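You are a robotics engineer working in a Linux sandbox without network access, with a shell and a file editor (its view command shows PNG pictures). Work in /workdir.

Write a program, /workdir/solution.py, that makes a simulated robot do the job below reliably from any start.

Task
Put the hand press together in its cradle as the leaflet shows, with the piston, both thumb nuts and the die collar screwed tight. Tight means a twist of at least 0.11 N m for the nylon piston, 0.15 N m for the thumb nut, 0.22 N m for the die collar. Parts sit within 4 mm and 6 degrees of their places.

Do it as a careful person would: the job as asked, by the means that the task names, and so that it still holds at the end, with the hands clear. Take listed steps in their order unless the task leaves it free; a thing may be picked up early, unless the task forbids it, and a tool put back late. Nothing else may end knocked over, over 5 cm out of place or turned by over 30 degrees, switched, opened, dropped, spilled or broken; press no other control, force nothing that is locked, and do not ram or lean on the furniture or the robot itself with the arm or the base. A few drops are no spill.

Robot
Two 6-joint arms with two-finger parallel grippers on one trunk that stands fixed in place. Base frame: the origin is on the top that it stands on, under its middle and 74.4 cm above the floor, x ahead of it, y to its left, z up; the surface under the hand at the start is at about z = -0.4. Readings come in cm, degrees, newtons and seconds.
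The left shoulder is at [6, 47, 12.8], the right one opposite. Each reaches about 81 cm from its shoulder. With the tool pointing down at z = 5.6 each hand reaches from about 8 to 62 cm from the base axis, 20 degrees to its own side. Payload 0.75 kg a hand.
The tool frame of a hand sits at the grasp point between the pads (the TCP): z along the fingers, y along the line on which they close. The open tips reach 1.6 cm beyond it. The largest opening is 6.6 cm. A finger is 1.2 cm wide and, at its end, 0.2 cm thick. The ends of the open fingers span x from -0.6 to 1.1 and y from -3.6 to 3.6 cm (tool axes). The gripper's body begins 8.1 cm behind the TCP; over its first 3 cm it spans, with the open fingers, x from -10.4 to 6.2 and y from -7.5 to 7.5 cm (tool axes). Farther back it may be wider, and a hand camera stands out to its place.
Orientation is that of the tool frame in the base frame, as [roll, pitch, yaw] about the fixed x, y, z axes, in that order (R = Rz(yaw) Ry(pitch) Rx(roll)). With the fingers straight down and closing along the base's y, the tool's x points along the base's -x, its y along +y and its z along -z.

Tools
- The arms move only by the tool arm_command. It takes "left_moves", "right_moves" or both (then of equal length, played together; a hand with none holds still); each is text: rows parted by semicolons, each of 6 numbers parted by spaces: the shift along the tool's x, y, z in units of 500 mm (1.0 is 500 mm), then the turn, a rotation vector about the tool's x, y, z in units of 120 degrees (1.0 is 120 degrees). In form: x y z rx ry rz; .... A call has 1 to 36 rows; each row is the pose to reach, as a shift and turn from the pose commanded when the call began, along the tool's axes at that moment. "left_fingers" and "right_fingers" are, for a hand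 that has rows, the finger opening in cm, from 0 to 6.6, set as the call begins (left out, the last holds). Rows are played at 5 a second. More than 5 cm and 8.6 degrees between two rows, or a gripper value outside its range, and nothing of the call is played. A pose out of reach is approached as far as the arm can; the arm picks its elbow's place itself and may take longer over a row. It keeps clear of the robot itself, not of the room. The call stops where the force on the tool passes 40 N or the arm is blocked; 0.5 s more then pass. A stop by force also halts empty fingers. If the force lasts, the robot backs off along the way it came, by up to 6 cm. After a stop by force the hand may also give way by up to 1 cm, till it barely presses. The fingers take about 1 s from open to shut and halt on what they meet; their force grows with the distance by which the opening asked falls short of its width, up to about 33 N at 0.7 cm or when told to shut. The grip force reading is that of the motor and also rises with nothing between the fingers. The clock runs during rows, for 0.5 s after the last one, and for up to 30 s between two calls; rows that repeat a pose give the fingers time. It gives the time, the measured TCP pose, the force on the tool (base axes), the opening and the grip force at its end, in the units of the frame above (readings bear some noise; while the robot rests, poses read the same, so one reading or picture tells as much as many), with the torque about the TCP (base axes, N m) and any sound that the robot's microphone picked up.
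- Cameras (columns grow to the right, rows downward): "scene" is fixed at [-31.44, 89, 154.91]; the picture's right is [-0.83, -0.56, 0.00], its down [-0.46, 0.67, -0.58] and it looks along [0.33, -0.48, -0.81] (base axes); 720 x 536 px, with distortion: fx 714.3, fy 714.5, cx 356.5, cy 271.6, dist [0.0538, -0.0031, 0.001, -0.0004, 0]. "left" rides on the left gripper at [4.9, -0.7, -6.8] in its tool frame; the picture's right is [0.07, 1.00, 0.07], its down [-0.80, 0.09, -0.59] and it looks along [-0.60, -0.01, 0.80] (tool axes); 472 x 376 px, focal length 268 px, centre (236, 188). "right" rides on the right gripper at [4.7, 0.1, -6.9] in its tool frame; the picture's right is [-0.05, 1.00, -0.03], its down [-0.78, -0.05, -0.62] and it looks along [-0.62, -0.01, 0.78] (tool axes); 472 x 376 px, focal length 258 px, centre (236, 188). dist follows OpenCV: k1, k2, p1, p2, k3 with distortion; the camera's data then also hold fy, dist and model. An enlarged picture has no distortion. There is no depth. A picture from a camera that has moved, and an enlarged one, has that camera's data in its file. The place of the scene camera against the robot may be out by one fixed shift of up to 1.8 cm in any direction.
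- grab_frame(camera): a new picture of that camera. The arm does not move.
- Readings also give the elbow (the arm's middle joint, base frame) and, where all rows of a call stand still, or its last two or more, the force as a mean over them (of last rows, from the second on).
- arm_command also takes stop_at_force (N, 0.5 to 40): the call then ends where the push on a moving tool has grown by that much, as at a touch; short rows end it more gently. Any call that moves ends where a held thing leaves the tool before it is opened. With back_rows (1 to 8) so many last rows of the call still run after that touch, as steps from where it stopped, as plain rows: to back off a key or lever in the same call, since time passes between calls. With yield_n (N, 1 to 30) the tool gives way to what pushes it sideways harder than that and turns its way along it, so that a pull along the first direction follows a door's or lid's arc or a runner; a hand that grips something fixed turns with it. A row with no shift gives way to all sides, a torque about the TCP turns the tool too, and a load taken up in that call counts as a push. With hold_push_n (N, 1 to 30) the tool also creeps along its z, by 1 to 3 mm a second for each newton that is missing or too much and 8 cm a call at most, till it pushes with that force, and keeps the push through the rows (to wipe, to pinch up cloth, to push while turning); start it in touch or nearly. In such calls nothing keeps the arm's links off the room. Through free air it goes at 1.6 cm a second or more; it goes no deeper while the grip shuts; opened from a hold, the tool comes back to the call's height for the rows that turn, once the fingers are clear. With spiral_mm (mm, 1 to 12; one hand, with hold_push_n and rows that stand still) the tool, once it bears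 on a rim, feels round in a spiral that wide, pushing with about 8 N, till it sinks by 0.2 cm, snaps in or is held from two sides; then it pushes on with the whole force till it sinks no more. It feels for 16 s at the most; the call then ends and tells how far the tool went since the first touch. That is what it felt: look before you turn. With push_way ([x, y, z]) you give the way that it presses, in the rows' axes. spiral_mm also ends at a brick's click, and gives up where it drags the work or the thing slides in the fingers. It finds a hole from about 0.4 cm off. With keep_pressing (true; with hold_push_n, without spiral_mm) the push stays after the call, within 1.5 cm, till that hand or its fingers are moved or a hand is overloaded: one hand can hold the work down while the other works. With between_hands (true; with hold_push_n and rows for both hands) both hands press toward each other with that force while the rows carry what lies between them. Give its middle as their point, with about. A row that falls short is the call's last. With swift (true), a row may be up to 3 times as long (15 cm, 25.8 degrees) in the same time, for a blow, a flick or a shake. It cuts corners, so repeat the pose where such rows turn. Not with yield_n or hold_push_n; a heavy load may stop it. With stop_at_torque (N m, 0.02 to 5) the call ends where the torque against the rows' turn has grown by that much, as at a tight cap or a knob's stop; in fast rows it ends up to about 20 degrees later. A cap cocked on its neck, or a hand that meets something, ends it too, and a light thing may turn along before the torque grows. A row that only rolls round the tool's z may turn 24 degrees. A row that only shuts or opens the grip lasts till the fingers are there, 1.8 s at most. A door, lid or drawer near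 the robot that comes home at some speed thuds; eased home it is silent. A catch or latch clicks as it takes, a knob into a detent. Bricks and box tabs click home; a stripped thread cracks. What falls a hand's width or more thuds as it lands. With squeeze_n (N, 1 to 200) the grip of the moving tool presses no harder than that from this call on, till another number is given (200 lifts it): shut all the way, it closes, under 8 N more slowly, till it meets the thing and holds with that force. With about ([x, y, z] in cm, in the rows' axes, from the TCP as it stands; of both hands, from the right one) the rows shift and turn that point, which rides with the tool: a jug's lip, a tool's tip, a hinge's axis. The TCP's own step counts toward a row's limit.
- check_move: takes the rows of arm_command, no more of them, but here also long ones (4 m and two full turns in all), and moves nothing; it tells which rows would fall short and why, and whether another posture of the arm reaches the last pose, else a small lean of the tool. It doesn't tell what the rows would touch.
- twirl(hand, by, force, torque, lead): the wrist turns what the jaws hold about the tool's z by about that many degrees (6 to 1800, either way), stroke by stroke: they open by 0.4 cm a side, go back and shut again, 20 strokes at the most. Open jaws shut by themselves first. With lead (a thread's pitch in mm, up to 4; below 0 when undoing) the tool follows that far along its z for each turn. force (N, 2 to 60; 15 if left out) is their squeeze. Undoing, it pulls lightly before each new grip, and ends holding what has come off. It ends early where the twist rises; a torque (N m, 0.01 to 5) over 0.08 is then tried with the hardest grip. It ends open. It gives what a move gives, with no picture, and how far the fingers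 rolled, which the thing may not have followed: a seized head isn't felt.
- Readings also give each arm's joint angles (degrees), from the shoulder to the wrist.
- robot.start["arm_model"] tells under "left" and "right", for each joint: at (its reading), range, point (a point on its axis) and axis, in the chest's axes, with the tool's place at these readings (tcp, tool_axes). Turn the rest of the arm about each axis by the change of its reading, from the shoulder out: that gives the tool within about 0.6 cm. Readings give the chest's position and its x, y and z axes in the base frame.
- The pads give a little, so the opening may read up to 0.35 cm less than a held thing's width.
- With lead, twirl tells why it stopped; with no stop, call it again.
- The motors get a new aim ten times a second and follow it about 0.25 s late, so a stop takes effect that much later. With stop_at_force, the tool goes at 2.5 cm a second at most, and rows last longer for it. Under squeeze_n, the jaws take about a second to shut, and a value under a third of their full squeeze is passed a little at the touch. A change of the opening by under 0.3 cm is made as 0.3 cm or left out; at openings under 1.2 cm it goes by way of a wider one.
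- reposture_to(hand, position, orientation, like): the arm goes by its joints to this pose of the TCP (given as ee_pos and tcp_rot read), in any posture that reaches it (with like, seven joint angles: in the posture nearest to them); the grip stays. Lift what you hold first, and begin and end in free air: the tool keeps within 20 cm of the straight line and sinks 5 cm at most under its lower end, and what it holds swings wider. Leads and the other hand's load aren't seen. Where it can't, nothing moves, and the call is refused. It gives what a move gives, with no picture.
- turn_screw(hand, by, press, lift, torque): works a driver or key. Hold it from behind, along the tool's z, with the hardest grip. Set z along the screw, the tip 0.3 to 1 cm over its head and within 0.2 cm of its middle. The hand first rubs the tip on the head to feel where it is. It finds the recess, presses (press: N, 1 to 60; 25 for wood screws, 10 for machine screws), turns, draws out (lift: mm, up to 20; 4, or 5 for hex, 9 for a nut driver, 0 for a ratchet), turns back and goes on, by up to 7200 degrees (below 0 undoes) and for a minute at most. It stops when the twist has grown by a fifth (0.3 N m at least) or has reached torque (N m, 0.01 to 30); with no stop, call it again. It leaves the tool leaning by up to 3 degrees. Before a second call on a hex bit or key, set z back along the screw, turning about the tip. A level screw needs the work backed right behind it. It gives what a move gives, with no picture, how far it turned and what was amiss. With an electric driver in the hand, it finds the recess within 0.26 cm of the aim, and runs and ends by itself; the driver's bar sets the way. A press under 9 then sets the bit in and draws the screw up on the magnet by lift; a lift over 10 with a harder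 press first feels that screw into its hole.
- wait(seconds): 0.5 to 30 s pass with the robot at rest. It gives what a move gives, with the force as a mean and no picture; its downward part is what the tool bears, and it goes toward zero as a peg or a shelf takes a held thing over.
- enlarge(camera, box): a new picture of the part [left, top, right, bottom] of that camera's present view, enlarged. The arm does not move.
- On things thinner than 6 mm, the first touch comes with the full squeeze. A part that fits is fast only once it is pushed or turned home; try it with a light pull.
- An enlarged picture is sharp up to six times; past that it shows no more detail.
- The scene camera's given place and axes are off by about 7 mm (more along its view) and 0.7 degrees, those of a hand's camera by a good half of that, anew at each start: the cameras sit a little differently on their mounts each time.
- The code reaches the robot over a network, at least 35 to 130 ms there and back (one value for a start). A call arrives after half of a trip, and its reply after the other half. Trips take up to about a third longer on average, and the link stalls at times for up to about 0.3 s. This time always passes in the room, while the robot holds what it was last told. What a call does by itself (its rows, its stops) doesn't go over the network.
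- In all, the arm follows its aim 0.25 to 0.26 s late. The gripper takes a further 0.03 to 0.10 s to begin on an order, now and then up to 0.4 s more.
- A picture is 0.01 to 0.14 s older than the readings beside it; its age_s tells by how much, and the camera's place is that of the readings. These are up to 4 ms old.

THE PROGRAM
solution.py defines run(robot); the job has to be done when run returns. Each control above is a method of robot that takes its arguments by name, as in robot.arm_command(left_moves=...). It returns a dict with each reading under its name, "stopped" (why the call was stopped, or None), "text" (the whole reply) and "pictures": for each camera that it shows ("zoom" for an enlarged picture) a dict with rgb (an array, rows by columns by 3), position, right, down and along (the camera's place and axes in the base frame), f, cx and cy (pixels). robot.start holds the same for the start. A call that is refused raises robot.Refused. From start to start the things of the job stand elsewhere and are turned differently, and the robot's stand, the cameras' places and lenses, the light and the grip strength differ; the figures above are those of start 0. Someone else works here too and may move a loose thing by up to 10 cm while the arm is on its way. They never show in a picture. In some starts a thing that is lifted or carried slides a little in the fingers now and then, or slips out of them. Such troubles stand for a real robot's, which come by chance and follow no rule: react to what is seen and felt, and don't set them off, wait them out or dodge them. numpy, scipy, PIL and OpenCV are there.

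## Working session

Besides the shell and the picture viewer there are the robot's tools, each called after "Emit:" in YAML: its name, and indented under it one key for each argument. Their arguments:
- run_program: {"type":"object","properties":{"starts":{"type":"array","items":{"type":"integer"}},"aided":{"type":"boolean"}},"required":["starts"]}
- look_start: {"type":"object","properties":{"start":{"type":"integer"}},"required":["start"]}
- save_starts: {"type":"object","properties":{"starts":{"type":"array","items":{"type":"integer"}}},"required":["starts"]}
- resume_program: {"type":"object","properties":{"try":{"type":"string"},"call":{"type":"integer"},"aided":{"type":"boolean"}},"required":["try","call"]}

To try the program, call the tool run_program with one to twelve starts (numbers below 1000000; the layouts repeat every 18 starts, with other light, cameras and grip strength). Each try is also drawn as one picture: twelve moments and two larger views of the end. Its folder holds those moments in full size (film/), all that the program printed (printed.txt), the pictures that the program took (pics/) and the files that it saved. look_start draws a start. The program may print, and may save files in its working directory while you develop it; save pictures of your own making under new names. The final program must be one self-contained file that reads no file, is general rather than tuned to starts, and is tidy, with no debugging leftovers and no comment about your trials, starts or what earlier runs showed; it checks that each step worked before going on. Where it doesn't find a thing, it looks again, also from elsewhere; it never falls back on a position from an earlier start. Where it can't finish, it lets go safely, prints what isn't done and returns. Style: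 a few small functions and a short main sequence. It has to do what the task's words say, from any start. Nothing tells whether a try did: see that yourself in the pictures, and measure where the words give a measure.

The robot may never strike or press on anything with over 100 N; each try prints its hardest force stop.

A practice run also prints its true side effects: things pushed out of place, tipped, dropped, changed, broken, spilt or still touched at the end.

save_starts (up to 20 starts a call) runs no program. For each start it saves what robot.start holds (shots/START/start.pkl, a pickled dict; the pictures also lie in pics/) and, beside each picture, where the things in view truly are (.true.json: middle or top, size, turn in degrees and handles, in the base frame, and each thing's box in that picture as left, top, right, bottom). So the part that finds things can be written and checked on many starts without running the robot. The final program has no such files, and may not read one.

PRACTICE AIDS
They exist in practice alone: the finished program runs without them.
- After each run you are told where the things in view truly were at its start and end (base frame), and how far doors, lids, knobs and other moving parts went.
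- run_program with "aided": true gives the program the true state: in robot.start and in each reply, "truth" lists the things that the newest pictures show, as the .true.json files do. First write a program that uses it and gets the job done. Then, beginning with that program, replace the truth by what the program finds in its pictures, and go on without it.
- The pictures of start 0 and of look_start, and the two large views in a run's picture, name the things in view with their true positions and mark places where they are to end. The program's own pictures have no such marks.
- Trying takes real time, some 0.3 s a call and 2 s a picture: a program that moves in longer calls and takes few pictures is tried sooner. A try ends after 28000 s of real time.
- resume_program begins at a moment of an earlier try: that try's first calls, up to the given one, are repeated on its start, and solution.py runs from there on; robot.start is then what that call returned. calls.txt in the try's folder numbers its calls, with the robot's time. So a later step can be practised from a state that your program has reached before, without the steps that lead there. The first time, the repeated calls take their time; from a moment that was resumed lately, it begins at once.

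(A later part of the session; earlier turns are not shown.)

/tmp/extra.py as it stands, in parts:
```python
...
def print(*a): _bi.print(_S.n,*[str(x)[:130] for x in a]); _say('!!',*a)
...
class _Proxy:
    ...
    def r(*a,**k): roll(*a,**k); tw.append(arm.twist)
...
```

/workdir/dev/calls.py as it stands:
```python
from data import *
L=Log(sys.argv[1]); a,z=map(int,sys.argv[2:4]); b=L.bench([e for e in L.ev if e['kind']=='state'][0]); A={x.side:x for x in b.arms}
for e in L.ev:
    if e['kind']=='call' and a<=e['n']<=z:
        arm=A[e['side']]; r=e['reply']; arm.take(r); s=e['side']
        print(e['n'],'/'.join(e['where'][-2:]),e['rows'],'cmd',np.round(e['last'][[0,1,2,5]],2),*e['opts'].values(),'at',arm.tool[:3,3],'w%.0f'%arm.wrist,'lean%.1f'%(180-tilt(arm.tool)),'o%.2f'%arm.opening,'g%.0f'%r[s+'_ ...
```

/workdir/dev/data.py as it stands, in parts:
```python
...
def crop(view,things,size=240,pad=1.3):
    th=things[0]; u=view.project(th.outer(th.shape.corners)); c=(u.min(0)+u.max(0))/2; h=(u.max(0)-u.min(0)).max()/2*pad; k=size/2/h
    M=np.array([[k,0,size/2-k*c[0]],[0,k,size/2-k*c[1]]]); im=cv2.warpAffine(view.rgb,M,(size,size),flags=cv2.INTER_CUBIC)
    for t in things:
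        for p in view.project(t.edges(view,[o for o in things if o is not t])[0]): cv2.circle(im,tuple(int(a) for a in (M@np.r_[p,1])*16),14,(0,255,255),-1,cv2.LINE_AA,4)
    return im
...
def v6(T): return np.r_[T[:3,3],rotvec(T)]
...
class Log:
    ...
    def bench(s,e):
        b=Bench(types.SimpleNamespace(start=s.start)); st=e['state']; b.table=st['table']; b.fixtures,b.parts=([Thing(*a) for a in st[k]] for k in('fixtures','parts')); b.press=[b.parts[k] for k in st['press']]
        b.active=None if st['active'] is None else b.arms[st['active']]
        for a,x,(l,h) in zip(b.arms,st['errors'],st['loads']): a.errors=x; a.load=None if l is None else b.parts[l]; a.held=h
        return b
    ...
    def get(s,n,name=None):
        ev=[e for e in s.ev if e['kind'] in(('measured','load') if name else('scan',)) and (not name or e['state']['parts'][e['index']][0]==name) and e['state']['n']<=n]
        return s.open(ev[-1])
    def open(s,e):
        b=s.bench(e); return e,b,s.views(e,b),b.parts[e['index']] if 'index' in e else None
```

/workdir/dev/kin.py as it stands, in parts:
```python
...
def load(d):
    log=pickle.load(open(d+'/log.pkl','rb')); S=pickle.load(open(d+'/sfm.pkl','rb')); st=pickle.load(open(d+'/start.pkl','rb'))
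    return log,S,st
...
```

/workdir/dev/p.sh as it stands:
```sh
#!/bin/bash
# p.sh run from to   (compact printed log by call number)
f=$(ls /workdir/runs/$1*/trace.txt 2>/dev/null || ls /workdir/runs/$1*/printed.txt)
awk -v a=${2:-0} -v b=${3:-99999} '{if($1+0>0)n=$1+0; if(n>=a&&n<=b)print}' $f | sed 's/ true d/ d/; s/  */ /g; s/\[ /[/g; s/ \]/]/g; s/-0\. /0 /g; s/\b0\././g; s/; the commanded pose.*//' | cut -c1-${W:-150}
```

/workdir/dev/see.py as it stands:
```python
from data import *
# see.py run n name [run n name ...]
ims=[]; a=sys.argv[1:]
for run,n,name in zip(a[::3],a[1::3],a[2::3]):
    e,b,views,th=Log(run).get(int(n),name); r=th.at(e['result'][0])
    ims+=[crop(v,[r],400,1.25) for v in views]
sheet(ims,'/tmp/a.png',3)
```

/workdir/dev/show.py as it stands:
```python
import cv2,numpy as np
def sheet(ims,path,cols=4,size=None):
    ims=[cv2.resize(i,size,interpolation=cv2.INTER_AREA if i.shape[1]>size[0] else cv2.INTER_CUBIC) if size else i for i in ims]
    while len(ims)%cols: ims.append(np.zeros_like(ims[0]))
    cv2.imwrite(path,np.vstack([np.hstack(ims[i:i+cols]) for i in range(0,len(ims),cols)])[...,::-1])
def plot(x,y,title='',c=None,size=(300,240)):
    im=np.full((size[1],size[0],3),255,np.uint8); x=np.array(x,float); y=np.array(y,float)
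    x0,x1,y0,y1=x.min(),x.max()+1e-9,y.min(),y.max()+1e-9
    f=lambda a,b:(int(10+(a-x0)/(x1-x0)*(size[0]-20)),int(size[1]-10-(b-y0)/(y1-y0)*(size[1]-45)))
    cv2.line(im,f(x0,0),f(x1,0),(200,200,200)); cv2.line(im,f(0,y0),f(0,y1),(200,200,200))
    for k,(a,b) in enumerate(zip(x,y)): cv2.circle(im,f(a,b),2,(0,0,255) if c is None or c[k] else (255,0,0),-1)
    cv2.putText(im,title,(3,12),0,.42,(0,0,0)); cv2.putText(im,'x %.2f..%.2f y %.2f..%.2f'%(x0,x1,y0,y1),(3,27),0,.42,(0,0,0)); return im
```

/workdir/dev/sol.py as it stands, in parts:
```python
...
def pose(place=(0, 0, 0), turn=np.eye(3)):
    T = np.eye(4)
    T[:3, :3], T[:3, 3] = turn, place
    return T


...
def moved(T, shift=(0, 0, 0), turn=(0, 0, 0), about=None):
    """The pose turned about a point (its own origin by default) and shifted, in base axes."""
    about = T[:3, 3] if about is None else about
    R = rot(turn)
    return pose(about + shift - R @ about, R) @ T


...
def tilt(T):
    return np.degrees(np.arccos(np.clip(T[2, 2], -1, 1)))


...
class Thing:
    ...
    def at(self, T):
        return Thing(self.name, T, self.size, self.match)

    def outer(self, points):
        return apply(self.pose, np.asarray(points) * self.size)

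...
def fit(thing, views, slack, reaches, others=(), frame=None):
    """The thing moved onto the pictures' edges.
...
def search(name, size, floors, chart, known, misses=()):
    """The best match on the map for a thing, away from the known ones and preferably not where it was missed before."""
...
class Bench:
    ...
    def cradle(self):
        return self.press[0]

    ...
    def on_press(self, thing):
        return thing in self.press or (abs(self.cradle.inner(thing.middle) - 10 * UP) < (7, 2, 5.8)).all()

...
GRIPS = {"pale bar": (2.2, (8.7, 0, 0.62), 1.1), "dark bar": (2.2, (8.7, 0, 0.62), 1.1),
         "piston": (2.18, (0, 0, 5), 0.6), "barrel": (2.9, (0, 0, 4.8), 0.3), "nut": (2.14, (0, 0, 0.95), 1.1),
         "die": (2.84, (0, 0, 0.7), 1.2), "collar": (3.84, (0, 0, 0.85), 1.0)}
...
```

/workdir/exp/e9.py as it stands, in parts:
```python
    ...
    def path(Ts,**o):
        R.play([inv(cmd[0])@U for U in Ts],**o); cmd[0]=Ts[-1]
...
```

```bash
cd /workdir/dev; python3 calls.py 048_start279 907 948 | cut -c1-150; W=170 ./p.sh 048_start279 2230 2400 | grep -v "see . cradle"; cat > /tmp/v.py <<'E'
import sys; sys.path.insert(0,'/workdir/dev')
from data import *
L=Log('048_start279'); ims=[]
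for n in (975,1484):
    e,b,views,th=L.get(n,'dark bar'); r=th.at(e['result'][0])
    print(n,'bar in cradle',v6(inv(b.cradle.pose)@r.pose),'barrel',v6(inv(b.cradle.pose)@b.parts[3].pose))
    if n==975: ims+=[crop(v,[r],620,1.0) for v in views]
sheet(ims,'/tmp/a.png',3)
E
python3 /tmp/v.py
```

```text
907 home_in/follow 19 cmd [ 0.13 -0.06  0.03 -0.19] at [23.49  3.98 15.45] w-63 lean0.1 o6.59 g0 F [ 1 -2  2] tw-0.02 
908 sink/follow 3 cmd [-0.01  0.01  0.4  -0.02] at [23.47  4.   15.17] w-63 lean0.2 o6.59 g0 F [ 1 -2  2] tw-0.02 
909 sink/follow 3 cmd [-0.01  0.01  0.4  -0.02] at [23.48  3.89 15.04] w-63 lean0.5 o6.59 g0 F [1 0 6] tw-0.00 
910 sink/follow 3 cmd [-0.01  0.01  0.4  -0.02] at [23.5   3.84 14.89] w-63 lean0.7 o6.59 g0 F [ 2 -3 10] tw-0.03 
911 sink/follow 2 cmd [-0.    0.01  0.2  -0.01] at [23.5   3.83 14.84] w-63 lean0.7 o6.59 g0 F [ 1 -3 12] tw-0.00 
912 sink/follow 2 cmd [-0.    0.01  0.2  -0.01] at [23.51  3.86 14.66] w-63 lean0.9 o6.59 g0 F [ 1 -3 13] tw0.01 
913 sink/follow 2 cmd [-0.    0.01  0.2  -0.01] at [23.49  3.85 14.53] w-63 lean1.0 o6.59 g0 F [ 2 -3 13] tw0.03 
914 sink/follow 2 cmd [-0.    0.01  0.2  -0.01] at [23.5   3.82 14.34] w-63 lean1.0 o6.59 g0 F [ 1 -2 14] tw-0.00 
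915 sink/follow 2 cmd [-0.    0.01  0.2  -0.01] at [23.5   3.85 14.18] w-63 lean1.1 o6.59 g0 F [ 1 -1 14] tw-0.03 
916 sink/follow 2 cmd [-0.    0.01  0.2  -0.01] at [23.5   3.84 14.14] w-63 lean1.2 o6.59 g0 F [ 0  0 13] tw-0.01 
917 sink/follow 2 cmd [-0.    0.01  0.2  -0.01] at [23.51  3.84 13.93] w-63 lean1.2 o6.59 g0 F [ 0 -1 14] tw-0.00 
918 sink/follow 2 cmd [-0.    0.01  0.2  -0.01] at [23.49  3.83 13.66] w-63 lean1.3 o6.59 g0 F [ 1 -2 13] tw-0.07 
919 sink/follow 2 cmd [-0.    0.01  0.2  -0.01] at [23.47  3.84 13.43] w-63 lean1.4 o6.59 g0 F [ 0 -2 13] tw0.00 
920 sink/follow 2 cmd [-0.    0.01  0.2  -0.01] at [23.48  3.84 13.36] w-63 lean1.4 o6.59 g0 F [-1 -2 14] tw0.01 
921 sink/follow 2 cmd [-0.    0.01  0.2  -0.01] at [23.51  3.85 13.26] w-63 lean1.5 o6.59 g0 F [ 0 -2 13] tw-0.02 
922 sink/follow 2 cmd [-0.    0.01  0.2  -0.01] at [23.47  3.84 13.12] w-63 lean1.5 o6.59 g0 F [ 0  0 14] tw-0.00 
923 sink/follow 2 cmd [-0.    0.01  0.2  -0.01] at [23.5   3.87 12.89] w-63 lean1.6 o6.59 g0 F [ 1 -3 13] tw-0.00 
924 sink/follow 2 cmd [-0.    0.01  0.2  -0.01] at [23.5   3.86 12.84] w-63 lean1.8 o6.59 g0 F [ 0  0 14] tw-0.00 
925 sink/follow 2 cmd [-0.    0.01  0.2  -0.01] at [23.48  3.83 12.64] w-63 lean1.8 o6.59 g0 F [ 0  0 14] tw-0.03 
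926 sink/follow 2 cmd [-0.    0.01  0.2  -0.01] at [23.48  3.82 12.43] w-63 lean1.7 o6.59 g0 F [-1  3 12] tw-0.05 
927 sink/follow 2 cmd [-0.    0.01  0.2  -0.01] at [23.48  3.83 12.32] w-63 lean1.6 o6.59 g0 F [-1  0 15] tw-0.04 
928 sink/follow 2 cmd [-0.    0.01  0.2  -0.01] at [23.48  3.81 12.06] w-63 lean1.5 o6.59 g0 F [ 0  1 14] tw-0.05 
929 sink/follow 2 cmd [-0.    0.01  0.2  -0.01] at [23.5   3.8  11.76] w-63 lean1.4 o6.59 g0 F [-1  1 15] tw-0.07 
930 sink/follow 2 cmd [-0.    0.01  0.2  -0.01] at [23.5   3.8  11.73] w-63 lean1.5 o6.59 g0 F [ 0  0 18] tw-0.03 
931 sink/follow 2 cmd [-0.    0.01  0.2  -0.01] at [23.55  3.75 11.52] w-63 lean1.6 o6.59 g0 F [ 0  1 16] tw-0.06 
932 sink/follow 2 cmd [-0.    0.01  0.2  -0.01] at [23.56  3.74 11.51] w-63 lean1.6 o6.59 g0 F [ 0  2 16] tw-0.06 
933 sink/follow 2 cmd [-0.    0.01  0.2  -0.01] at [23.56  3.74 11.45] w-63 lean2.0 o6.59 g0 F [ 0 -1 20] tw-0.05 
934 sink/follow 2 cmd [-0.    0.01  0.2  -0.01] at [23.56  3.74 11.44] w-63 lean2.2 o6.59 g0 F [ 0  0 20] tw-0.05 
935 sink/follow 2 cmd [-0.    0.01  0.2  -0.01] at [23.56  3.73 11.42] w-63 lean2.4 o6.59 g0 F [ 0  1 23] tw-0.05 
936 sink/follow 2 cmd [-0.    0.01  0.2  -0.01] at [23.55  3.71 11.4 ] w-63 lean2.5 o6.59 g0 F [ 0  3 26] tw-0.04 
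937 sink/follow 2 cmd [-0.    0.01  0.2  -0.01] at [23.55  3.67 11.37] w-63 lean2.6 o6.59 g0 F [-1  4 29] tw-0.04 
938 sink/follow 2 cmd [-0.    0.01  0.2  -0.01] at [23.55  3.66 11.36] w-63 lean2.7 o6.59 g0 F [-2  5 31] tw-0.05 
939 sink/follow 2 cmd [-0.    0.02  0.2  -0.01] at [23.55  3.63 11.34] w-63 lean2.8 o6.59 g0 F [-2  7 34] tw-0.12 
940 sink/follow 2 cmd [-0.    0.02  0.2  -0.01] at [23.55  3.63 11.33] w-63 lean3.0 o6.59 g0 F [-2  7 36] tw-0.09 
941 move/follow 6 cmd [ 0.   -0.07 -0.81  0.04] at [23.51  3.59 11.34] w-63 lean3.0 o6.51 g0 F [-4 10 19] tw-0.04 
942 move/follow 4 cmd [ 0.   -0.04 -0.48  0.02] at [23.52  3.61 11.38] w-63 lean2.4 o6.51 g0 F [-3  8 15] tw0.00 
943 move/follow 3 cmd [ 0.   -0.03 -0.4   0.02] at [23.52  3.6  11.39] w-63 lean2.0 o6.55 g0 F [-2  7 14] tw-0.01 
944 move/follow 3 cmd [ 0.   -0.03 -0.39  0.02] at [23.53  3.62 11.42] w-63 lean1.7 o6.59 g0 F [-2  5  9] tw-0.03 
945 move/follow 3 cmd [ 0.   -0.02 -0.28  0.01] at [23.51  3.64 11.44] w-63 lean1.5 o6.59 g1 F [0 2 6] tw0.05 
946 move/follow 3 cmd [ 0.   -0.01 -0.22  0.01] at [23.53  3.72 11.51] w-63 lean1.1 o6.59 g0 F [0 4 4] tw0.00 
947 move/follow 2 cmd [ 0.   -0.01 -0.19  0.01] at [23.46  3.86 11.52] w-63 lean0.8 o6.59 g0 F [-1  4  2] tw0.05 
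948 move/follow 6 cmd [ 0.08 -0.17 -4.    0.2 ] at [23.33  4.13 13.68] w-63 lean1.3 o6.59 g0 F [ 0 -2 -4] tw0.06 
2252 2408 see l dark bar 3 m0.76 at [23.23 3.59 9.09] moved [0 .01 .] tilt 5.4 d[-.3 .2 .1] tilt 5 yaw 87.0
2252 2408 begun dark bar [-.26 -.17 1.98] tilt 5.4 yaw .9
2252 2408 straighten dark bar -.9 -> -.9
2257 2425 home 2 [.02 .01 .12] [-.7 -.2 .1] elbow 79
2272 2441 !! dark bar: the left arm was stopped: stopped in row 2 (left hand): the force on the tool passed its limit at 42 N (the readings are from after the stop)
2272 2441 attempt
2301 2454 see l dark bar 3 m0.77 at [23.22 3.59 9.02] moved [.01 -.01 .01] tilt 5.4 d[-.3 .2 .] tilt 5 yaw 88.0
2301 2454 begun dark bar [-.26 -.18 2.] tilt 5.4 yaw .9
2301 2454 straighten dark bar -.9 -> -.9
2306 2470 home 1 [.01 .06 .12] [-.3 . -.1] elbow 78
2319 2484 sink 2.80 False [0 -.3 -.48] push 34
2353 2503 see l dark bar 3 m0.76 at [23.23 3.59 9.05] moved [-.01 .03 -.01] tilt 5.4 d[-.3 .2 .1] tilt 5 yaw 87.0
2353 2503 begun dark bar [-.23 -.18 1.99] tilt 5.4 yaw .9
2353 2503 straighten dark bar -.9 -> -.9
2359 2525 home 2 [.02 -.01 .12] [-.6 -.3 -.1] elbow 79
2374 2540 sink 2.79 False [.01 -.3 -.53] push 34
975 bar in cradle [-0.19 -0.13  9.36 -0.23  3.69  0.78] barrel [ 0.1   0.04  6.91  0.01 -0.15 -0.38]
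1484 bar in cradle [-0.14 -0.14  9.29  0.13  4.7   0.8 ] barrel [ 0.1   0.04  6.91  0.01 -0.15 -0.38]
```

View /tmp/a.png

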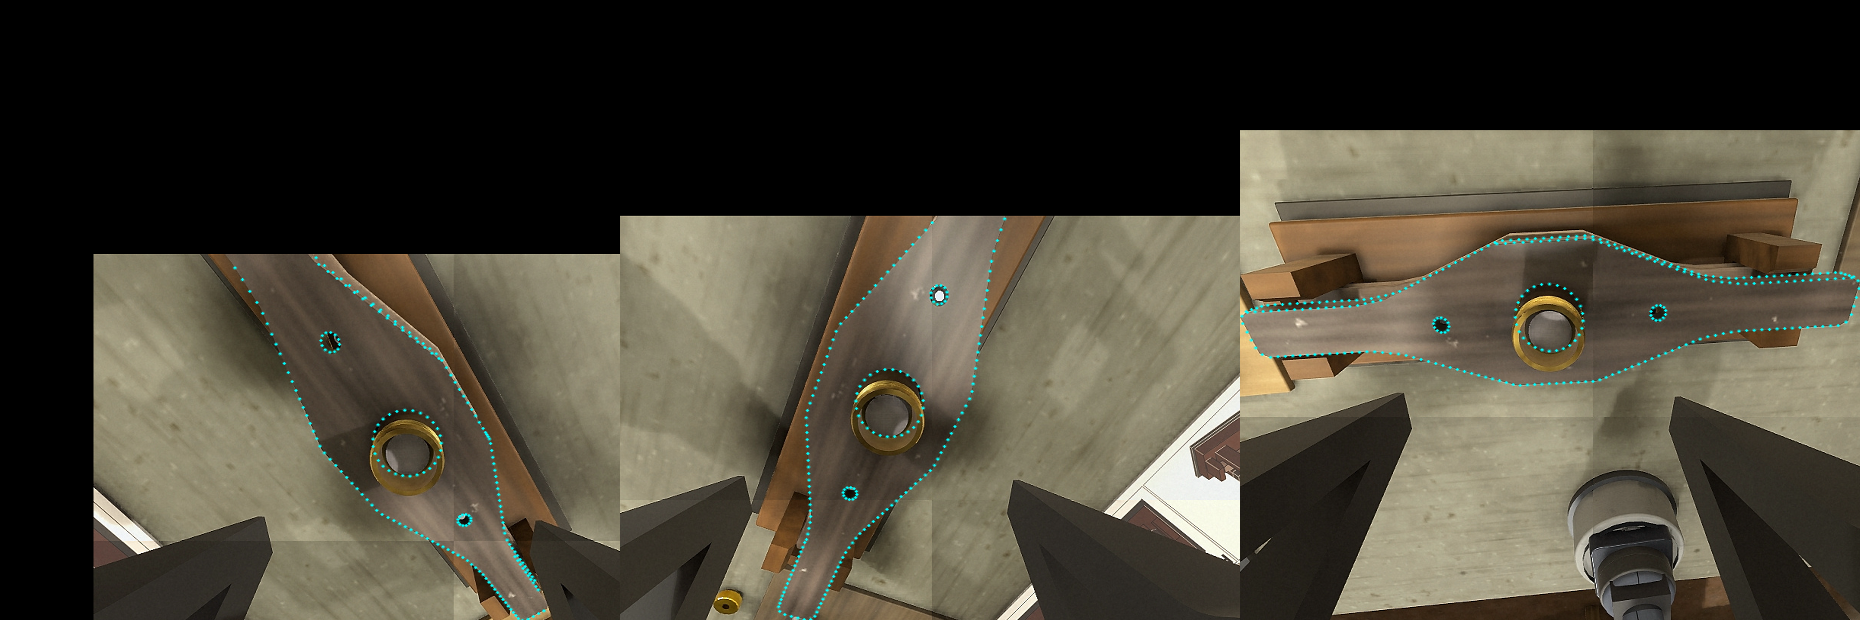

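```bash
cd /workdir; W=150 dev/p.sh 048_start278 1280 1800 | grep -v "see . cradle" | awk '/stroke/{n++; if(n%4!=1) next} {print}'
```

```text
1283 1513 sink 2.79 True [.07 -.1 -2.75] push 2
1287 1518 hand nut m0.74 open -.20 shift [-.05 .05 .07] turn [.1 4.2 .] d[-.1 -.2 .2] tilt 2 yaw 132.0
1288 1520 !! nut: the left arm was stopped: stopped in row 4 (left hand): the held thing left the tool
1288 1520 attempt
1310 1536 see l barrel 3 m0.79 at [24.85 8. 10.05] moved [. . -.02] tilt .5 d[-.2 -.2 .1] tilt 0 yaw 92.0
1321 1552 see l nut 3 m0.05 at [11.9 9.51 .48] moved [.01 .14 -.17] tilt 6.8 d[-3.2 -3.4 -.3] tilt 180 yaw 140.0
1361 1596 scan 7
1361 1596 seek nut [14.9 12.67 .42] tilt 2 m0.67 [14.9 12.67 .42] d[-.2 -.2 -.4] tilt 180 yaw 140.0
1361 1596 !! nut: the nut was not where it was expected
1361 1596 attempt
1380 1608 see l barrel 3 m0.71 at [24.85 8.01 10.07] moved [.01 . .01] tilt .5 d[-.1 -.2 .2] tilt 0 yaw 92.0
1390 1622 see l nut 3 m0.61 at [14.92 12.67 .42] moved [.01 0 .] tilt .8 d[-.2 -.2 -.4] tilt 180 yaw 140.0
1391 1622 pick left nut lean 0 strain 1.4
1396 1633 home 1 [.05 .05 .06] [-.2 .2 .2] elbow 115
1397 1633 see l nut 1 m0.62 at [14.83 12.57 .23] moved [-.09 -.1 -.19] tilt 4.2 d[-.3 -.3 -.6] tilt 180 yaw 140.0
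1404 1642 sink 2.86 True [-.03 -.08 -2.84] push 3
1407 1645 hand nut m0.70 open -.20 shift [-.03 .02 -.03] turn [-.1 1.8 -.] d[-.2 -.2 -.4] tilt 179 yaw 130.0
1410 1650 hand nut m0.66 open -.20 shift [.03 0 .09] turn [0 .5 .] d[-.2 -.2 -.4] tilt 176 yaw -139.0
1420 1673 home 4 [-.04 .01 .1] [.2 .1 .1] elbow 101
1421 1673 hand nut m0.62 open -.20 shift [.09 -.01 .19] turn [. .4 .] d[-.2 -.2 -.3] tilt 177 yaw -137.0
1424 1676 sink 1.07 True [.01 .02 -1.2] push 2
1425 1676 hand nut m0.66 open -.20 shift [-.11 .01 .08] turn [-.1 -3.5 .] d[-.1 -.1 -.4] tilt 179 yaw -137.0
1425 1676 lower nut True height .23
1448 1691 see l nut 3 m0.62 at [24.6 12.96 9.32] moved [-.05 .09 -.45] tilt 2.1 d[-.2 -.2 -.5] tilt 180 yaw -137.0
1448 1691 begun nut [.08 .02 .16] tilt 2.1 yaw -26.6
1456 1712 home 2 [-.08 .05 -.13] [-.1 .1 -.1] elbow 97
1466 1723 sink 3.67 True [.01 -.04 -3.7] push 3
1467 1723 stroke h0.16 m0.61 [24.65 12.97 9.52] [-.07 .1 1.02] w-10
1492 1759 stroke h0.10 m0.62 [24.57 12.86 9.42] [-.01 0 1.07] w60
1513 1790 stroke h0.04 m0.64 [24.61 12.82 9.34] [.12 -.01 1.16] w60
1535 1823 stroke h-.02 m0.67 [24.61 12.8 9.28] [-.06 .03 1.19] w60
1556 1855 stroke h-.08 m0.69 [24.6 12.77 9.22] [-.03 .03 1.28] w60
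1576 1885 stroke h-.15 m0.64 [24.58 12.77 9.14] [-.05 .04 1.34] w60
1596 1915 stroke h-.21 m0.67 [24.59 12.74 9.06] [-.03 .03 1.41] w60
1616 1946 stroke h-.27 m0.64 [24.61 12.73 9.02] [-.01 .01 1.44] w60
1636 1976 stroke h-.33 m0.70 [24.65 12.8 9.02] [.04 0 1.46] w60
1660 2010 tighten .20 [.04 0 .03 .03 .23 .22 .22]
1682 2023 see l nut 3 m0.69 at [24.62 12.72 8.68] moved [0 -.08 -.47] tilt 1.2 d[-.2 -.2 -.4] tilt 180 yaw 58.0
1682 2023 begun nut [-.09 .02 -.48] tilt 1.2 yaw 4.4
1690 2044 home 2 [.03 .03 .04] [.2 . .2] elbow 97
1700 2056 sink 3.84 True [-.09 -.05 -3.86] push 5
1701 2056 stroke h-.48 m0.71 [24.58 12.84 8.9] [.1 .1 1.03] w-10
1712 2069 !! nut: the nut is not between the fingers
1712 2069 attempt
1734 2081 see l nut 3 m0.67 at [24.63 12.7 8.7] moved [-.02 -.03 -.51] tilt .8 d[-.2 -.2 -.4] tilt 180 yaw 51.0
1734 2081 begun nut [-.03 .03 -.5] tilt .8 yaw -2.1
1742 2102 home 2 [.01 .05 -.09] [.2 .1 .2] elbow 97
1752 2114 sink 3.71 True [-.06 -.06 -3.72] push 5
1752 2114 !! nut: the nut does not come tight
1752 2114 attempt
1775 2131 see l nut 3 m0.65 at [24.62 12.69 8.69] moved [-.01 .01 .05] tilt 1.2 d[-.2 -.2 -.4] tilt 180 yaw 51.0
1775 2131 begun nut [-.03 .04 -.46] tilt 1.2 yaw -3.5
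1781 2148 home 2 [.04 .01 -.15] [.1 -.1 .3] elbow 97
1791 2160 sink 3.65 True [-.05 -.13 -3.64] push 3
```

```bash
cd /workdir; W=150 dev/p.sh 048_start283 1380 1980 | grep -v "see . cradle" | awk '/stroke/{n++; if(n%4!=1) next} {print}'
```

```text
1380 1853 set down nut [15.29 .61 .73]
1380 1853 attempt
1402 1873 see l barrel 3 m0.62 at [33.16 3.54 9.71] moved [-.14 -.01 .06] tilt .3 d[-.5 .2 .1] tilt 0 yaw 56.0
1412 1888 see l nut 3 m0.70 at [15.24 .69 .78] moved [-.05 .08 .05] tilt .9 d[-.6 .2 .1] tilt 0 yaw 179.0
1413 1888 pick left nut lean 0 strain 1.0
1419 1905 home 2 [.1 -.01 -.02] [-.1 -.1 .1] elbow 83
1420 1905 see l nut 1 m0.70 at [15.26 .63 .68] moved [.02 -.06 -.1] tilt 1.4 d[-.5 .1 -.] tilt 0 yaw 179.0
1427 1914 sink 2.78 True [-.02 -.09 -2.75] push 2
1431 1918 hand nut m0.66 open -.10 shift [-.05 .01 .08] turn [. -1.7 .] d[-.5 .2 -.] tilt 2 yaw 179.0
1435 1928 hand nut m0.73 open -.10 shift [-.06 -.03 .02] turn [0 -1.1 -.] d[-.6 .3 .] tilt 1 yaw 65.0
1448 1963 home 7 [-.01 -.01 -.02] [.1 0 -.1] elbow 73
1449 1963 hand nut m0.73 open -.10 shift [.02 .03 -.04] turn [. . .] d[-.5 .3 -.] tilt 2 yaw 65.0
1453 1968 sink 1.16 False [.13 -.09 -.67] push 10
1454 1976 stir [0 -.08 -.05] push 3
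1456 1978 sink .46 False [.12 -.09 -.07] push 15
1457 1978 hand nut m0.79 open -.10 shift [-.07 .01 -.05] turn [. -.5 .] d[-.6 .3 -.] tilt 3 yaw 65.0
1457 1978 lower nut True height .85
1483 2000 see l nut 3 m0.22 at [35.93 7.63 9.72] moved [.05 .11 .23] tilt 14.2 d[-1.2 1.5 .6] tilt 90 yaw 37.0
1521 2043 scan 7
1521 2043 seek nut [35.87 7.52 9.49] tilt 0 m0.33 [38.76 6.57 3.17] d[-1.2 1.4 .4] tilt 90 yaw 37.0
1521 2043 !! nut: the nut was not where it was expected
1521 2043 attempt
1541 2074 see l nut 3 m0.21 at [35.9 7.66 9.71] moved [.04 .14 .27] tilt 13.0 d[-1.2 1.6 .6] tilt 90 yaw 37.0
1699 2244 scan 30
1699 2244 seek nut [49.59 52.46 1.16] tilt 66 m0.41 [49.59 52.46 1.16] d[12.5 46.4 -7.9] tilt 90 yaw 37.0
1699 2244 !! nut: the nut was not where it was expected
1699 2244 attempt
1705 2284 see l nut 3 m0.25 at [49.37 52.37 .77] moved [-.22 -.09 -.39] tilt 77.6 d[12.3 46.3 -8.3] tilt 90 yaw 37.0
1741 2312 scan 7
1741 2312 seek nut [49.59 52.46 1.16] tilt 66 m0.34 [33.58 53.82 1.2] d[12.5 46.4 -7.9] tilt 90 yaw 37.0
1741 2312 !! nut: the nut was not where it was expected
1741 2312 attempt
1747 2344 see l nut 3 m0.28 at [49.33 52.36 .92] moved [-.25 -.1 -.25] tilt 78.0 d[12.2 46.3 -8.2] tilt 90 yaw 37.0
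1906 2516 scan 30
1906 2516 seek nut [31.3 29.38 1.14] tilt 87 m0.38 [31.3 29.38 1.14] d[-5.8 23.3 -8.] tilt 90 yaw 37.0
1906 2516 !! nut: the nut was not where it was expected
1906 2516 attempt
1912 2554 see l nut 3 m0.27 at [31.27 29.26 1.15] moved [-.03 -.12 .] tilt 94.9 d[-5.8 23.2 -8.] tilt 90 yaw 37.0
1948 2587 scan 7
1948 2587 seek nut [38.4 14.27 3.3] tilt 23 m0.36 [38.4 14.27 3.3] d[1.3 8.2 -5.8] tilt 90 yaw 37.0
1948 2587 !! nut: the nut was not where it was expected
1948 2587 attempt
1954 2615 see l nut 3 m0.56 at [38.36 14.13 3.3] moved [-.04 -.13 -.] tilt 21.9 d[1.3 8. -5.8] tilt 90 yaw 37.0
1954 2615 !! nut: there is no way to take hold of the nut
1954 2615 attempt
1960 2624 see l nut 3 m0.59 at [38.38 14.1 3.28] moved [.01 -.03 -.01] tilt 24.0 d[1.3 8. -5.8] tilt 90 yaw 37.0
1960 2624 !! nut: there is no way to take hold of the nut
1960 2624 attempt
1966 2632 see l nut 3 m0.56 at [38.35 14.12 3.3] moved [-.02 .02 .02] tilt 23.2 d[1.3 8. -5.8] tilt 90 yaw 37.0
1966 2632 !! nut: there is no way to take hold of the nut
1966 2632 attempt
1972 2640 see l nut 3 m0.54 at [38.35 14.1 3.34] moved [0 -.02 .04] tilt 20.5 d[1.3 8. -5.8] tilt 90 yaw 37.0
1972 2640 !! nut: there is no way to take hold of the nut
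1972 2640 attempt
1972 2640 !! DEV ABORT
1972 2640 !! end real 3374 cpu 263 rss 438
```

```bash
cd /workdir/dev; python3 calls.py 048_start283 1447 1466 | cut -c1-150; grep -h " lower nut" ../runs/04[0-8]*/trace.txt ../runs/039*/trace.txt | awk '{print $5,$7}' | sort | tr '\n' ';'; python3 see.py 048_start283 1449 nut 048_start283 1457 nut 048_start283 1435 nut 048_start283 1483 nut 048_start283 1402 barrel
```

```text
1447 home_in/follow 19 cmd [-0.11 -0.05  0.22  0.06] at [35.39  7.77 11.53] w151 lean2.2 o2.00 g33 F [ 5 -5  1] tw-0.04 
1448 home_in/follow 19 cmd [ 0.11  0.05 -0.25 -0.11] at [35.49  7.67 11.86] w151 lean2.4 o2.00 g33 F [ 5 -6  1] tw-0.03 
1450 sink/follow 3 cmd [-0.02 -0.02  0.4  -0.03] at [35.5   7.66 11.59] w151 lean2.5 o2.00 g33 F [ 4 -6  2] tw-0.02 
1451 sink/follow 3 cmd [-0.02 -0.02  0.4  -0.03] at [35.55  7.58 11.41] w151 lean2.8 o2.00 g33 F [ 3 -3  1] tw0.00 
1452 sink/follow 3 cmd [-0.02 -0.03  0.4  -0.03] at [35.61  7.58 11.21] w151 lean3.0 o2.00 g33 F [ 3 -4  6] tw-0.02 
1453 sink/follow 3 cmd [-0.02 -0.03  0.4  -0.03] at [35.62  7.58 11.19] w151 lean3.3 o2.00 g34 F [ 3 -3 10] tw-0.03 
1454 stir/follow 33 cmd [0. 0. 0. 0.] at [35.61  7.5  11.14] w151 lean3.8 o2.00 g32 F [-3  5  3] tw-0.02 
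1455 sink/follow 3 cmd [-0.03 -0.03  0.4  -0.03] at [35.62  7.49 11.13] w151 lean3.8 o2.00 g34 F [0 0 6] tw-0.01 
1456 sink/follow 3 cmd [-0.03 -0.03  0.4  -0.03] at [35.73  7.4  11.07] w151 lean4.3 o2.00 g33 F [ 2 -3 15] tw-0.01 
1458 move/follow 4 cmd [ 0.03  0.03 -0.41  0.03] at [35.73  7.41 11.06] w151 lean4.3 o2.00 g33 F [ 0 -1  8] tw-0.03 
1459 move/follow 3 cmd [ 0.02  0.02 -0.25  0.02] at [35.66  7.48 11.04] w151 lean4.1 o2.00 g32 F [-2  4  4] tw-0.02 
1460 release/grip 4 cmd [0. 0. 0. 0.] 200 2.899844483762374 at [35.53  7.56 10.72] w151 lean3.4 o2.90 g0 F [-2  3  0] tw-0.03 
1461 move/follow 9 cmd [ 0.34  0.42 -5.98  0.47] at [35.43  7.75 15.16] w151 lean1.6 o2.90 g0 F [ 1 -2 -5] tw0.00 
1462 move/follow 4 cmd [ 0.06  0.1  -2.    0.17] at [35.43  7.73 17.08] w151 lean1.6 o2.90 g0 F [ 2 -1 -3] tw0.00 
1463 go/travel 11 cmd [  0.49   0.02   0.14 -63.55] 6.6 at [35.66  7.25 18.48] w89 lean1.2 o6.60 g0 F [0 0 2] tw-0.00 
1464 move/follow 4 cmd [ 0.52 -0.26  4.27 -0.99] at [36.03  7.59 14.56] w89 lean0.3 o6.60 g0 F [ 1 -1  3] tw0.01 
False 0.95;False 1.02;False 1.06;False 1.12;False 1.14;False 1.57;True 0.23;True 0.24;True 0.38;True 0.38;True 0.39;True 0.40;True 0.40;True 0.42;True 0.42;True 0.42;True 0.42;True 0.43;True 0.43;True 0.43;True 0.43;True 0.44;True 0.44;True 0.44;True 0.44;True 0.44;True 0.44;True 0.44;True 0.44;True 0.44;True 0.44;True 0.45;True 0.45;True 0.45;True 0.45;True 0.45;True 0.46;True 0.46;True 0.46;True 0.46;True 0.46;True 0.46;True 0.46;True 0.46;True 0.47;True 0.47;True 0.47;True 0.47;True 0.47;True 0.47;True 0.47;True 0.48;True 0.48;True 0.48;True 0.48;True 0.48;True 0.49;True 0.49;True 0.49;True 0.49;True 0.50;True 0.50;True 0.50;True 0.50;True 0.50;True 0.51;True 0.51;True 0.52;True 0.53;True 0.53;True 0.54;True 0.54;True 0.54;True 0.54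;True 0.54;True 0.54;True 0.55;True 0.55;True 0.58;True 0.60;True 0.61;True 0.61;True 0.61;True 0.64;True 0.64;True 0.67;True 0.69;True 0.85;True 0.93;
```

View /tmp/a.png

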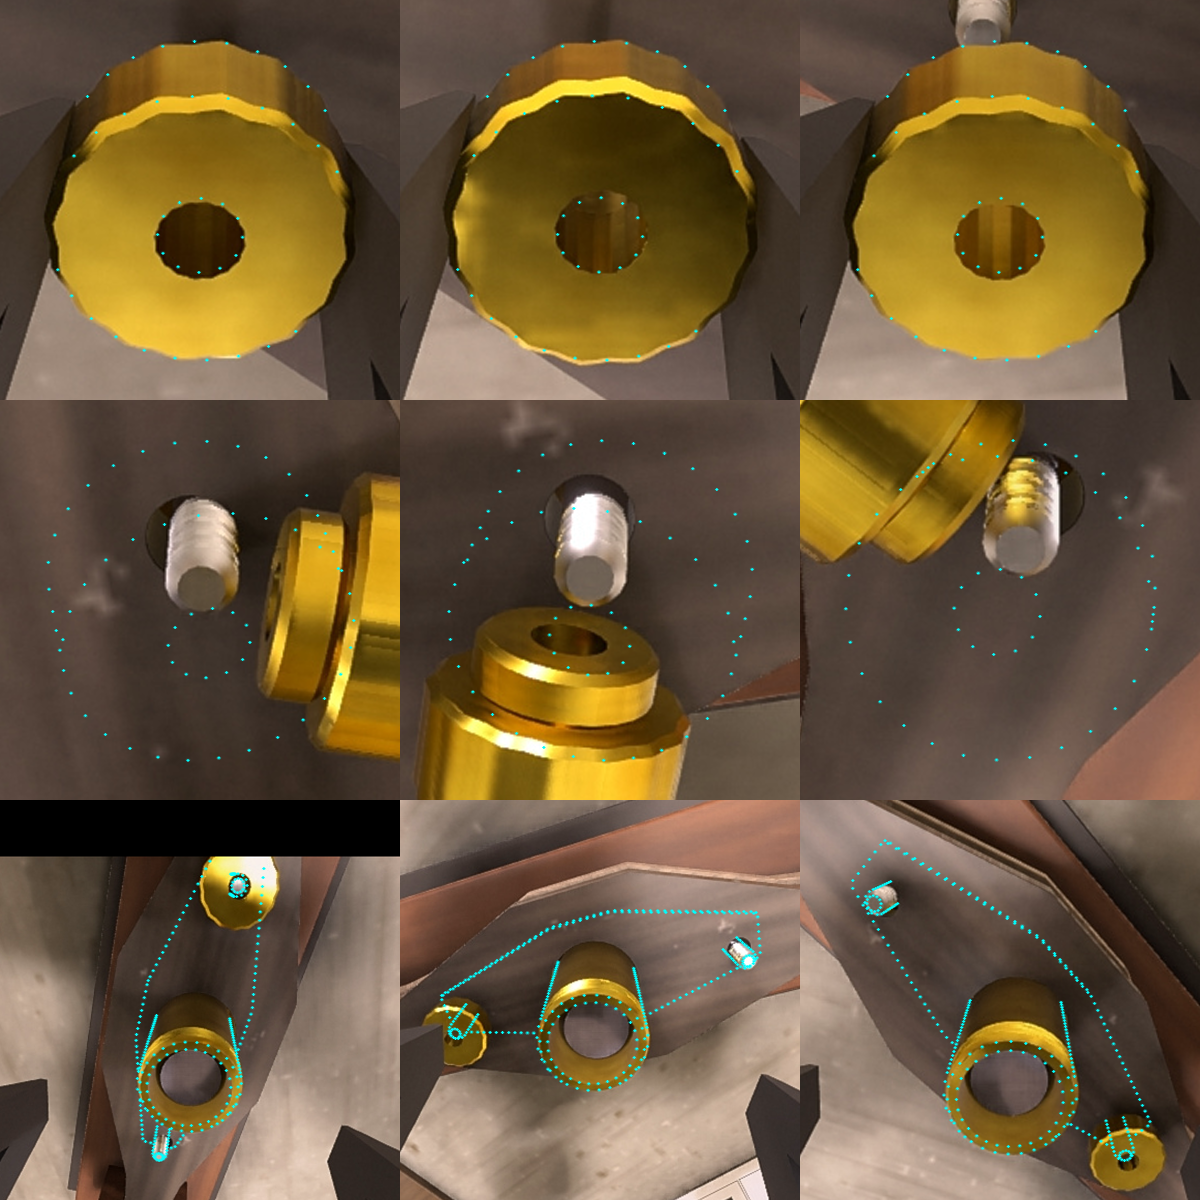

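```bash
cd /workdir/dev; cat > t_heights.py <<'E'
import glob,re,collections,numpy as np
D=collections.defaultdict(list)
for f in sorted(glob.glob('/workdir/runs/04[0-9]*/trace.txt')+glob.glob('/workdir/runs/05*/trace.txt')):
    last=None; s=1
    for l in open(f):
        if m:=re.search(r'size ([\d.]+)',l): s=float(m[1])
        if m:=re.search(r' lower (.*) (True|False) height (\S+)',l):
            last=[m[2]=='True',float(m[3])/s,None]; D[m[1]].append(last); name=m[1]
        elif (m:=re.search(r' (?:begun|finish) ([a-z ]+?) (?:True |False )?\[(.*?)\]',l)) and last and last[2] is None and m[1]==name: last[2]=float(m[2].split()[2])/s
for k,v in D.items():
    t=np.array([x[1] for x in v if x[0]]); b=np.array([x[2] for x in v if x[2] is not None])
    print(k,len(t),'lower',np.round(np.percentile(t,[0,10,50,90]),2),'top',[(round(x[1],2),x[2] and round(x[2],2)) for x in sorted((x for x in v if x[0]),key=lambda x:-x[1])[:5]],'\n    False',sorted(round(x[1],2) for x in v if not x[0]),'after',np.round(np.percentile(b,[0,10,50,90,100]),2))
E
python3 t_heights.py; cat > t_flip3.py <<'E'
from data import *
for run in sys.argv[1:]:
    L=Log(run); out=[]
    for e in L.ev:
        if e['kind']=='measured' and len(e['views'])>1 and e['state']['parts'][e['index']][0] in('nut','collar'):
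            e,b,views,th=L.open(e); best=th.at(e['result'][0]); best.match=e['result'][1]
            if best.match<.45: continue
            others=[o for o in b.parts if o is not th and norm(o.middle-th.middle)<o.radius+th.radius+3]
            terms=views,[0.5,0.5,0.3,8,8,8,0.001],[0.8,0.5,0.3,0.2,0.15,0.15]
            f=fit(best.at(moved(best.pose,turn=180*best.pose[:3,0],about=best.outer(GRIPS[th.name][1]))),*terms,others)
            out.append('%s%s t%.0f %.2f%+.2f'%(th.name[0],'P' if b.on_press(th) else '',tilt(best.pose),best.match,f.match-best.match))
    print(run,' | '.join(out),flush=True); del L
E
(python3 t_flip3.py 048_start278 048_start280 045_start220 045_start223 > /tmp/a.txt & python3 t_flip3.py 048_start271 048_start273 045_start234 048_start287 > /tmp/b.txt; wait); cat /tmp/a.txt /tmp/b.txt
```

```text
pale bar 36 lower [-0.17 -0.12 -0.05  0.02] top [(0.29, -0.03), (0.25, -0.06), (0.06, -0.02), (0.03, -0.01), (0.02, -0.04)] 
    False [0.36, 0.37, 0.37, 0.41, 0.43, 0.46, 0.47, 0.52, 2.58, 4.9, 5.25] after [-0.07 -0.05 -0.02 -0.    0.03]
piston 36 lower [0.16 0.28 0.32 0.41] top [(0.51, 0.58), (0.43, 0.53), (0.43, 0.55), (0.42, 0.41), (0.4, 0.46)] 
    False [1.01, 1.02] after [0.4  0.43 0.48 0.54 0.58]
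barrel 36 lower [-0.08 -0.06 -0.02  0.03] top [(0.1, 0.02), (0.09, -0.01), (0.04, -0.0), (0.04, 0.03), (0.03, 0.01)] 
    False [] after [-0.04 -0.01  0.01  0.04  0.05]
dark bar 35 lower [5.56 5.62 5.67 5.96] top [(6.06, 5.64), (6.03, 5.66), (5.98, 5.64), (5.97, 5.52), (5.95, 5.8)] 
    False [5.64] after [5.52 5.61 5.66 5.76 5.89]
nut 65 lower [0.23 0.41 0.46 0.59] top [(0.87, None), (0.86, 0.46), (0.64, 0.74), (0.62, 0.7), (0.59, 0.72)] 
    False [0.95, 0.99, 1.04, 1.06, 1.46] after [0.16 0.53 0.62 0.72 0.76]
die 30 lower [0.03 0.05 0.15 0.25] top [(0.36, 0.04), (0.33, -0.07), (0.29, -0.01), (0.24, -0.07), (0.23, -0.03)] 
    False [0.57] after [-0.09 -0.05 -0.    0.04  0.04]
collar 28 lower [0.31 0.41 0.46 0.56] top [(0.69, 0.42), (0.61, 0.61), (0.56, 0.45), (0.55, 0.5), (0.53, 0.48)] 
    False [] after [0.39 0.41 0.45 0.5  0.61]
048_start278 n t3 0.66-0.15 | n t1 0.68-0.17 | n t2 0.65-0.19 | n t1 0.63-0.14 | n t1 0.61-0.00 | nP t2 0.62+0.01 | nP t1 0.69-0.07 | nP t1 0.67-0.02 | nP t1 0.65-0.03 | nP t2 0.65-0.05 | nP t1 0.66-0.04 | nP t2 0.62-0.02 | nP t2 0.67-0.04 | nP t1 0.69-0.04
048_start280 n t1 0.63-0.15 | n t1 0.69-0.17 | nP t2 0.70-0.17 | nP t2 0.68-0.18 | n t91 0.68-0.19 | n t90 0.70-0.28 | n t1 0.69-0.17 | nP t1 0.68-0.19 | nP t1 0.67-0.20 | nP t1 0.68-0.18 | nP t1 0.68-0.16 | c t0 0.75-0.21 | c t1 0.65-0.15 | cP t0 0.67-0.13 | cP t0 0.68-0.16
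045_start220 n t179 0.71+0.00 | n t89 0.65-0.01 | n t1 0.61+0.00 | n t179 0.64-0.02 | n t89 0.63-0.17 | n t0 0.70-0.16 | c t180 0.68-0.02 | c t90 0.66-0.00 | c t0 0.64-0.04 | c t180 0.62-0.01 | c t90 0.68-0.10 | c t0 0.69-0.12
045_start223 n t179 0.66+0.00 | n t89 0.66-0.00 | n t1 0.66+0.01 | n t180 0.64-0.03 | n t91 0.68-0.20 | n t1 0.65-0.15 | c t180 0.66-0.02 | c t90 0.63-0.00 | c t0 0.54+0.01 | c t180 0.56-0.00 | c t90 0.61-0.10 | c t1 0.64-0.14
048_start271 n t0 0.65-0.18 | nP t1 0.64-0.12 | nP t2 0.66-0.16 | n t0 0.69-0.23 | n t2 0.62-0.15 | n t2 0.65-0.16 | nP t4 0.68-0.12 | nP t3 0.63-0.08 | nP t3 0.63-0.11 | nP t1 0.62-0.09 | c t21 0.69-0.22 | c t1 0.67-0.22 | c t1 0.59-0.05 | cP t1 0.62-0.12 | cP t2 0.64-0.11
048_start273 n t0 0.68-0.21 | nP t1 0.66-0.18 | nP t1 0.71-0.22 | n t1 0.68-0.20 | nP t0 0.66-0.21 | nP t1 0.66-0.17 | nP t1 0.68-0.20 | nP t1 0.67-0.20 | c t13 0.65-0.17 | cP t0 0.67-0.16 | cP t0 0.65-0.14
045_start234 n t179 0.66+0.00 | n t89 0.70-0.02 | n t1 0.62-0.01 | n t179 0.61+0.00 | n t91 0.64-0.29 | n t2 0.57-0.14 | c t179 0.63+0.03 | c t90 0.65-0.01 | c t1 0.58-0.02 | c t179 0.59-0.03 | c t90 0.62-0.12 | c t0 0.65-0.14
048_start287 n t2 0.67-0.22 | n t1 0.64-0.18 | n t1 0.62-0.13 | nP t1 0.70-0.17 | nP t1 0.68-0.18 | n t1 0.61-0.16 | n t3 0.66-0.18 | n t1 0.66-0.18 | nP t1 0.71-0.21 | nP t1 0.68-0.17 | nP t1 0.65-0.17 | nP t0 0.65-0.21 | c t0 0.64-0.15 | c t0 0.64-0.12 | c t0 0.67-0.13 | cP t0 0.69-0.16 | cP t0 0.74-0.18
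```

```bash
cd /workdir/dev; cat > mk_flipset.py <<'E'
from data import *
out=[]
for run in sys.argv[1:]:
    L=Log(run)
    for e in L.ev:
        if e['kind']=='measured' and len(e['views'])>1 and e['state']['parts'][e['index']][0] in('nut','collar') and e['result'][1]>.45:
            b=L.bench(e); th=b.parts[e['index']]; r=th.at(e['result'][0])
            ts=[t for t in e['state']['truth'] if th.name in t['name'] and norm(r.middle-t['centre'])<1.6]
            if ts and not b.on_press(th): out.append((run,L.start if not out or out[-1][0]!=run else None,e,ts[0]['tilt']))
    del L
for o in out:
    if o[1]: o[1]['pictures'].pop('scene',None)
pickle.dump(out,open('/tmp/flipset.pkl','wb')); print(len(out),sorted(o[3] for o in out))
E
python3 mk_flipset.py 048_start278 048_start280 045_start220 045_start223 045_start234 045_start222 045_start218 048_start271 048_start273 048_start287 048_start275 048_start281 047_start256 047_start264 2>&1 | tail -3; ls ../runs | grep 045
```

```text
113 [0, 0, 0, 0, 0, 0, 0, 0, 0, 0, 0, 0, 0, 0, 0, 0, 0, 0, 0, 0, 0, 0, 0, 0, 0, 0, 0, 0, 0, 0, 0, 0, 0, 0, 0, 0, 0, 0, 0, 0, 0, 0, 0, 0, 0, 0, 0, 0, 0, 0, 0, 0, 0, 0, 0, 0, 0, 0, 0, 0, 0, 0, 0, 0, 13, 13, 20, 90, 90, 90, 90, 90, 90, 90, 90, 90, 90, 90, 90, 90, 90, 90, 90, 90, 90, 90, 90, 90, 90, 90, 166, 166, 168, 168, 179, 179, 179, 179, 180, 180, 180, 180, 180, 180, 180, 180, 180, 180, 180, 180, 180, 180, 180]
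045_start218
045_start220
045_start222
045_start223
045_start234
```

```bash
cd /workdir/dev; cat > flipset.py <<'E'
from data import *
def cases():
    L=Log.__new__(Log)
    for run,start,e,t in pickle.load(open('/tmp/flipset.pkl','rb')):
        if start: L.start=start
        e,b,views,th=L.open(e); yield run,e,b,views,th.at(e['result'][0]),t
def flipped(th): return th.at(moved(th.pose,turn=180*th.pose[:3,0],about=th.outer(GRIPS[th.name][1])))
E
cat > /tmp/v.py <<'E'
import sys; sys.path.insert(0,'/workdir/dev')
from flipset import *
ims=[]; R={}; cnt={}
for run,e,b,views,th,t in cases():
    if t==90: continue
    terms=views,[0.5,0.5,0.3,8,8,8,0.001],[0.8,0.5,0.3,0.2,0.15,0.15]
    up,dn=sorted((fit(x,*terms) for x in(th,flipped(th))),key=lambda x:tilt(x.pose))
    R.setdefault((th.name,t>90),[]).append((round(dn.match-up.match,2),round(up.match,2)))
    if t>90 and (run,th.name) not in cnt and len(ims)<24 and run[-3:] in('278','220','234'):
        cnt[run,th.name]=1; ims+=[crop(v,[x],300,1.2) for v in views[:2] for x in(up,dn)]
for k,v in R.items(): print(k,' '.join('%+.2f/%.2f'%x for x in sorted(v)))
sheet(ims,'/tmp/a.png',4)
E
python3 /tmp/v.py
```

```text
('nut', False) -0.22/0.67 -0.22/0.67 -0.22/0.67 -0.22/0.69 -0.21/0.70 -0.20/0.64 -0.20/0.67 -0.20/0.67 -0.19/0.67 -0.19/0.67 -0.19/0.68 -0.19/0.68 -0.19/0.71 -0.18/0.65 -0.18/0.66 -0.18/0.66 -0.18/0.69 -0.17/0.64 -0.17/0.66 -0.17/0.66 -0.17/0.68 -0.16/0.61 -0.16/0.61 -0.16/0.66 -0.16/0.67 -0.16/0.71 -0.15/0.61 -0.15/0.63 -0.15/0.64 -0.15/0.64 -0.15/0.68 -0.15/0.69 -0.14/0.63 -0.14/0.65 -0.14/0.68 -0.13/0.64 -0.12/0.55 -0.12/0.64 -0.11/0.58 -0.11/0.59 -0.11/0.62
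('nut', True) +0.00/0.60 +0.00/0.62 +0.01/0.61 +0.02/0.59 +0.02/0.59 +0.02/0.61 +0.02/0.62 +0.03/0.58 +0.03/0.61 +0.03/0.64 +0.05/0.62
('collar', False) -0.19/0.64 -0.18/0.73 -0.16/0.64 -0.16/0.66 -0.15/0.59 -0.15/0.61 -0.15/0.64 -0.15/0.65 -0.15/0.66 -0.15/0.66 -0.15/0.68 -0.14/0.59 -0.14/0.63 -0.14/0.65 -0.14/0.65 -0.13/0.60 -0.13/0.60 -0.13/0.64 -0.12/0.64 -0.11/0.64 -0.11/0.69 -0.09/0.61 -0.09/0.62 -0.09/0.65 -0.08/0.57 -0.07/0.61
('collar', True) -0.03/0.61 -0.02/0.62 +0.00/0.55 -0.00/0.56 -0.00/0.57 +0.01/0.54 +0.01/0.54 +0.01/0.55 +0.01/0.55 +0.01/0.56 +0.03/0.53 +0.03/0.56
```

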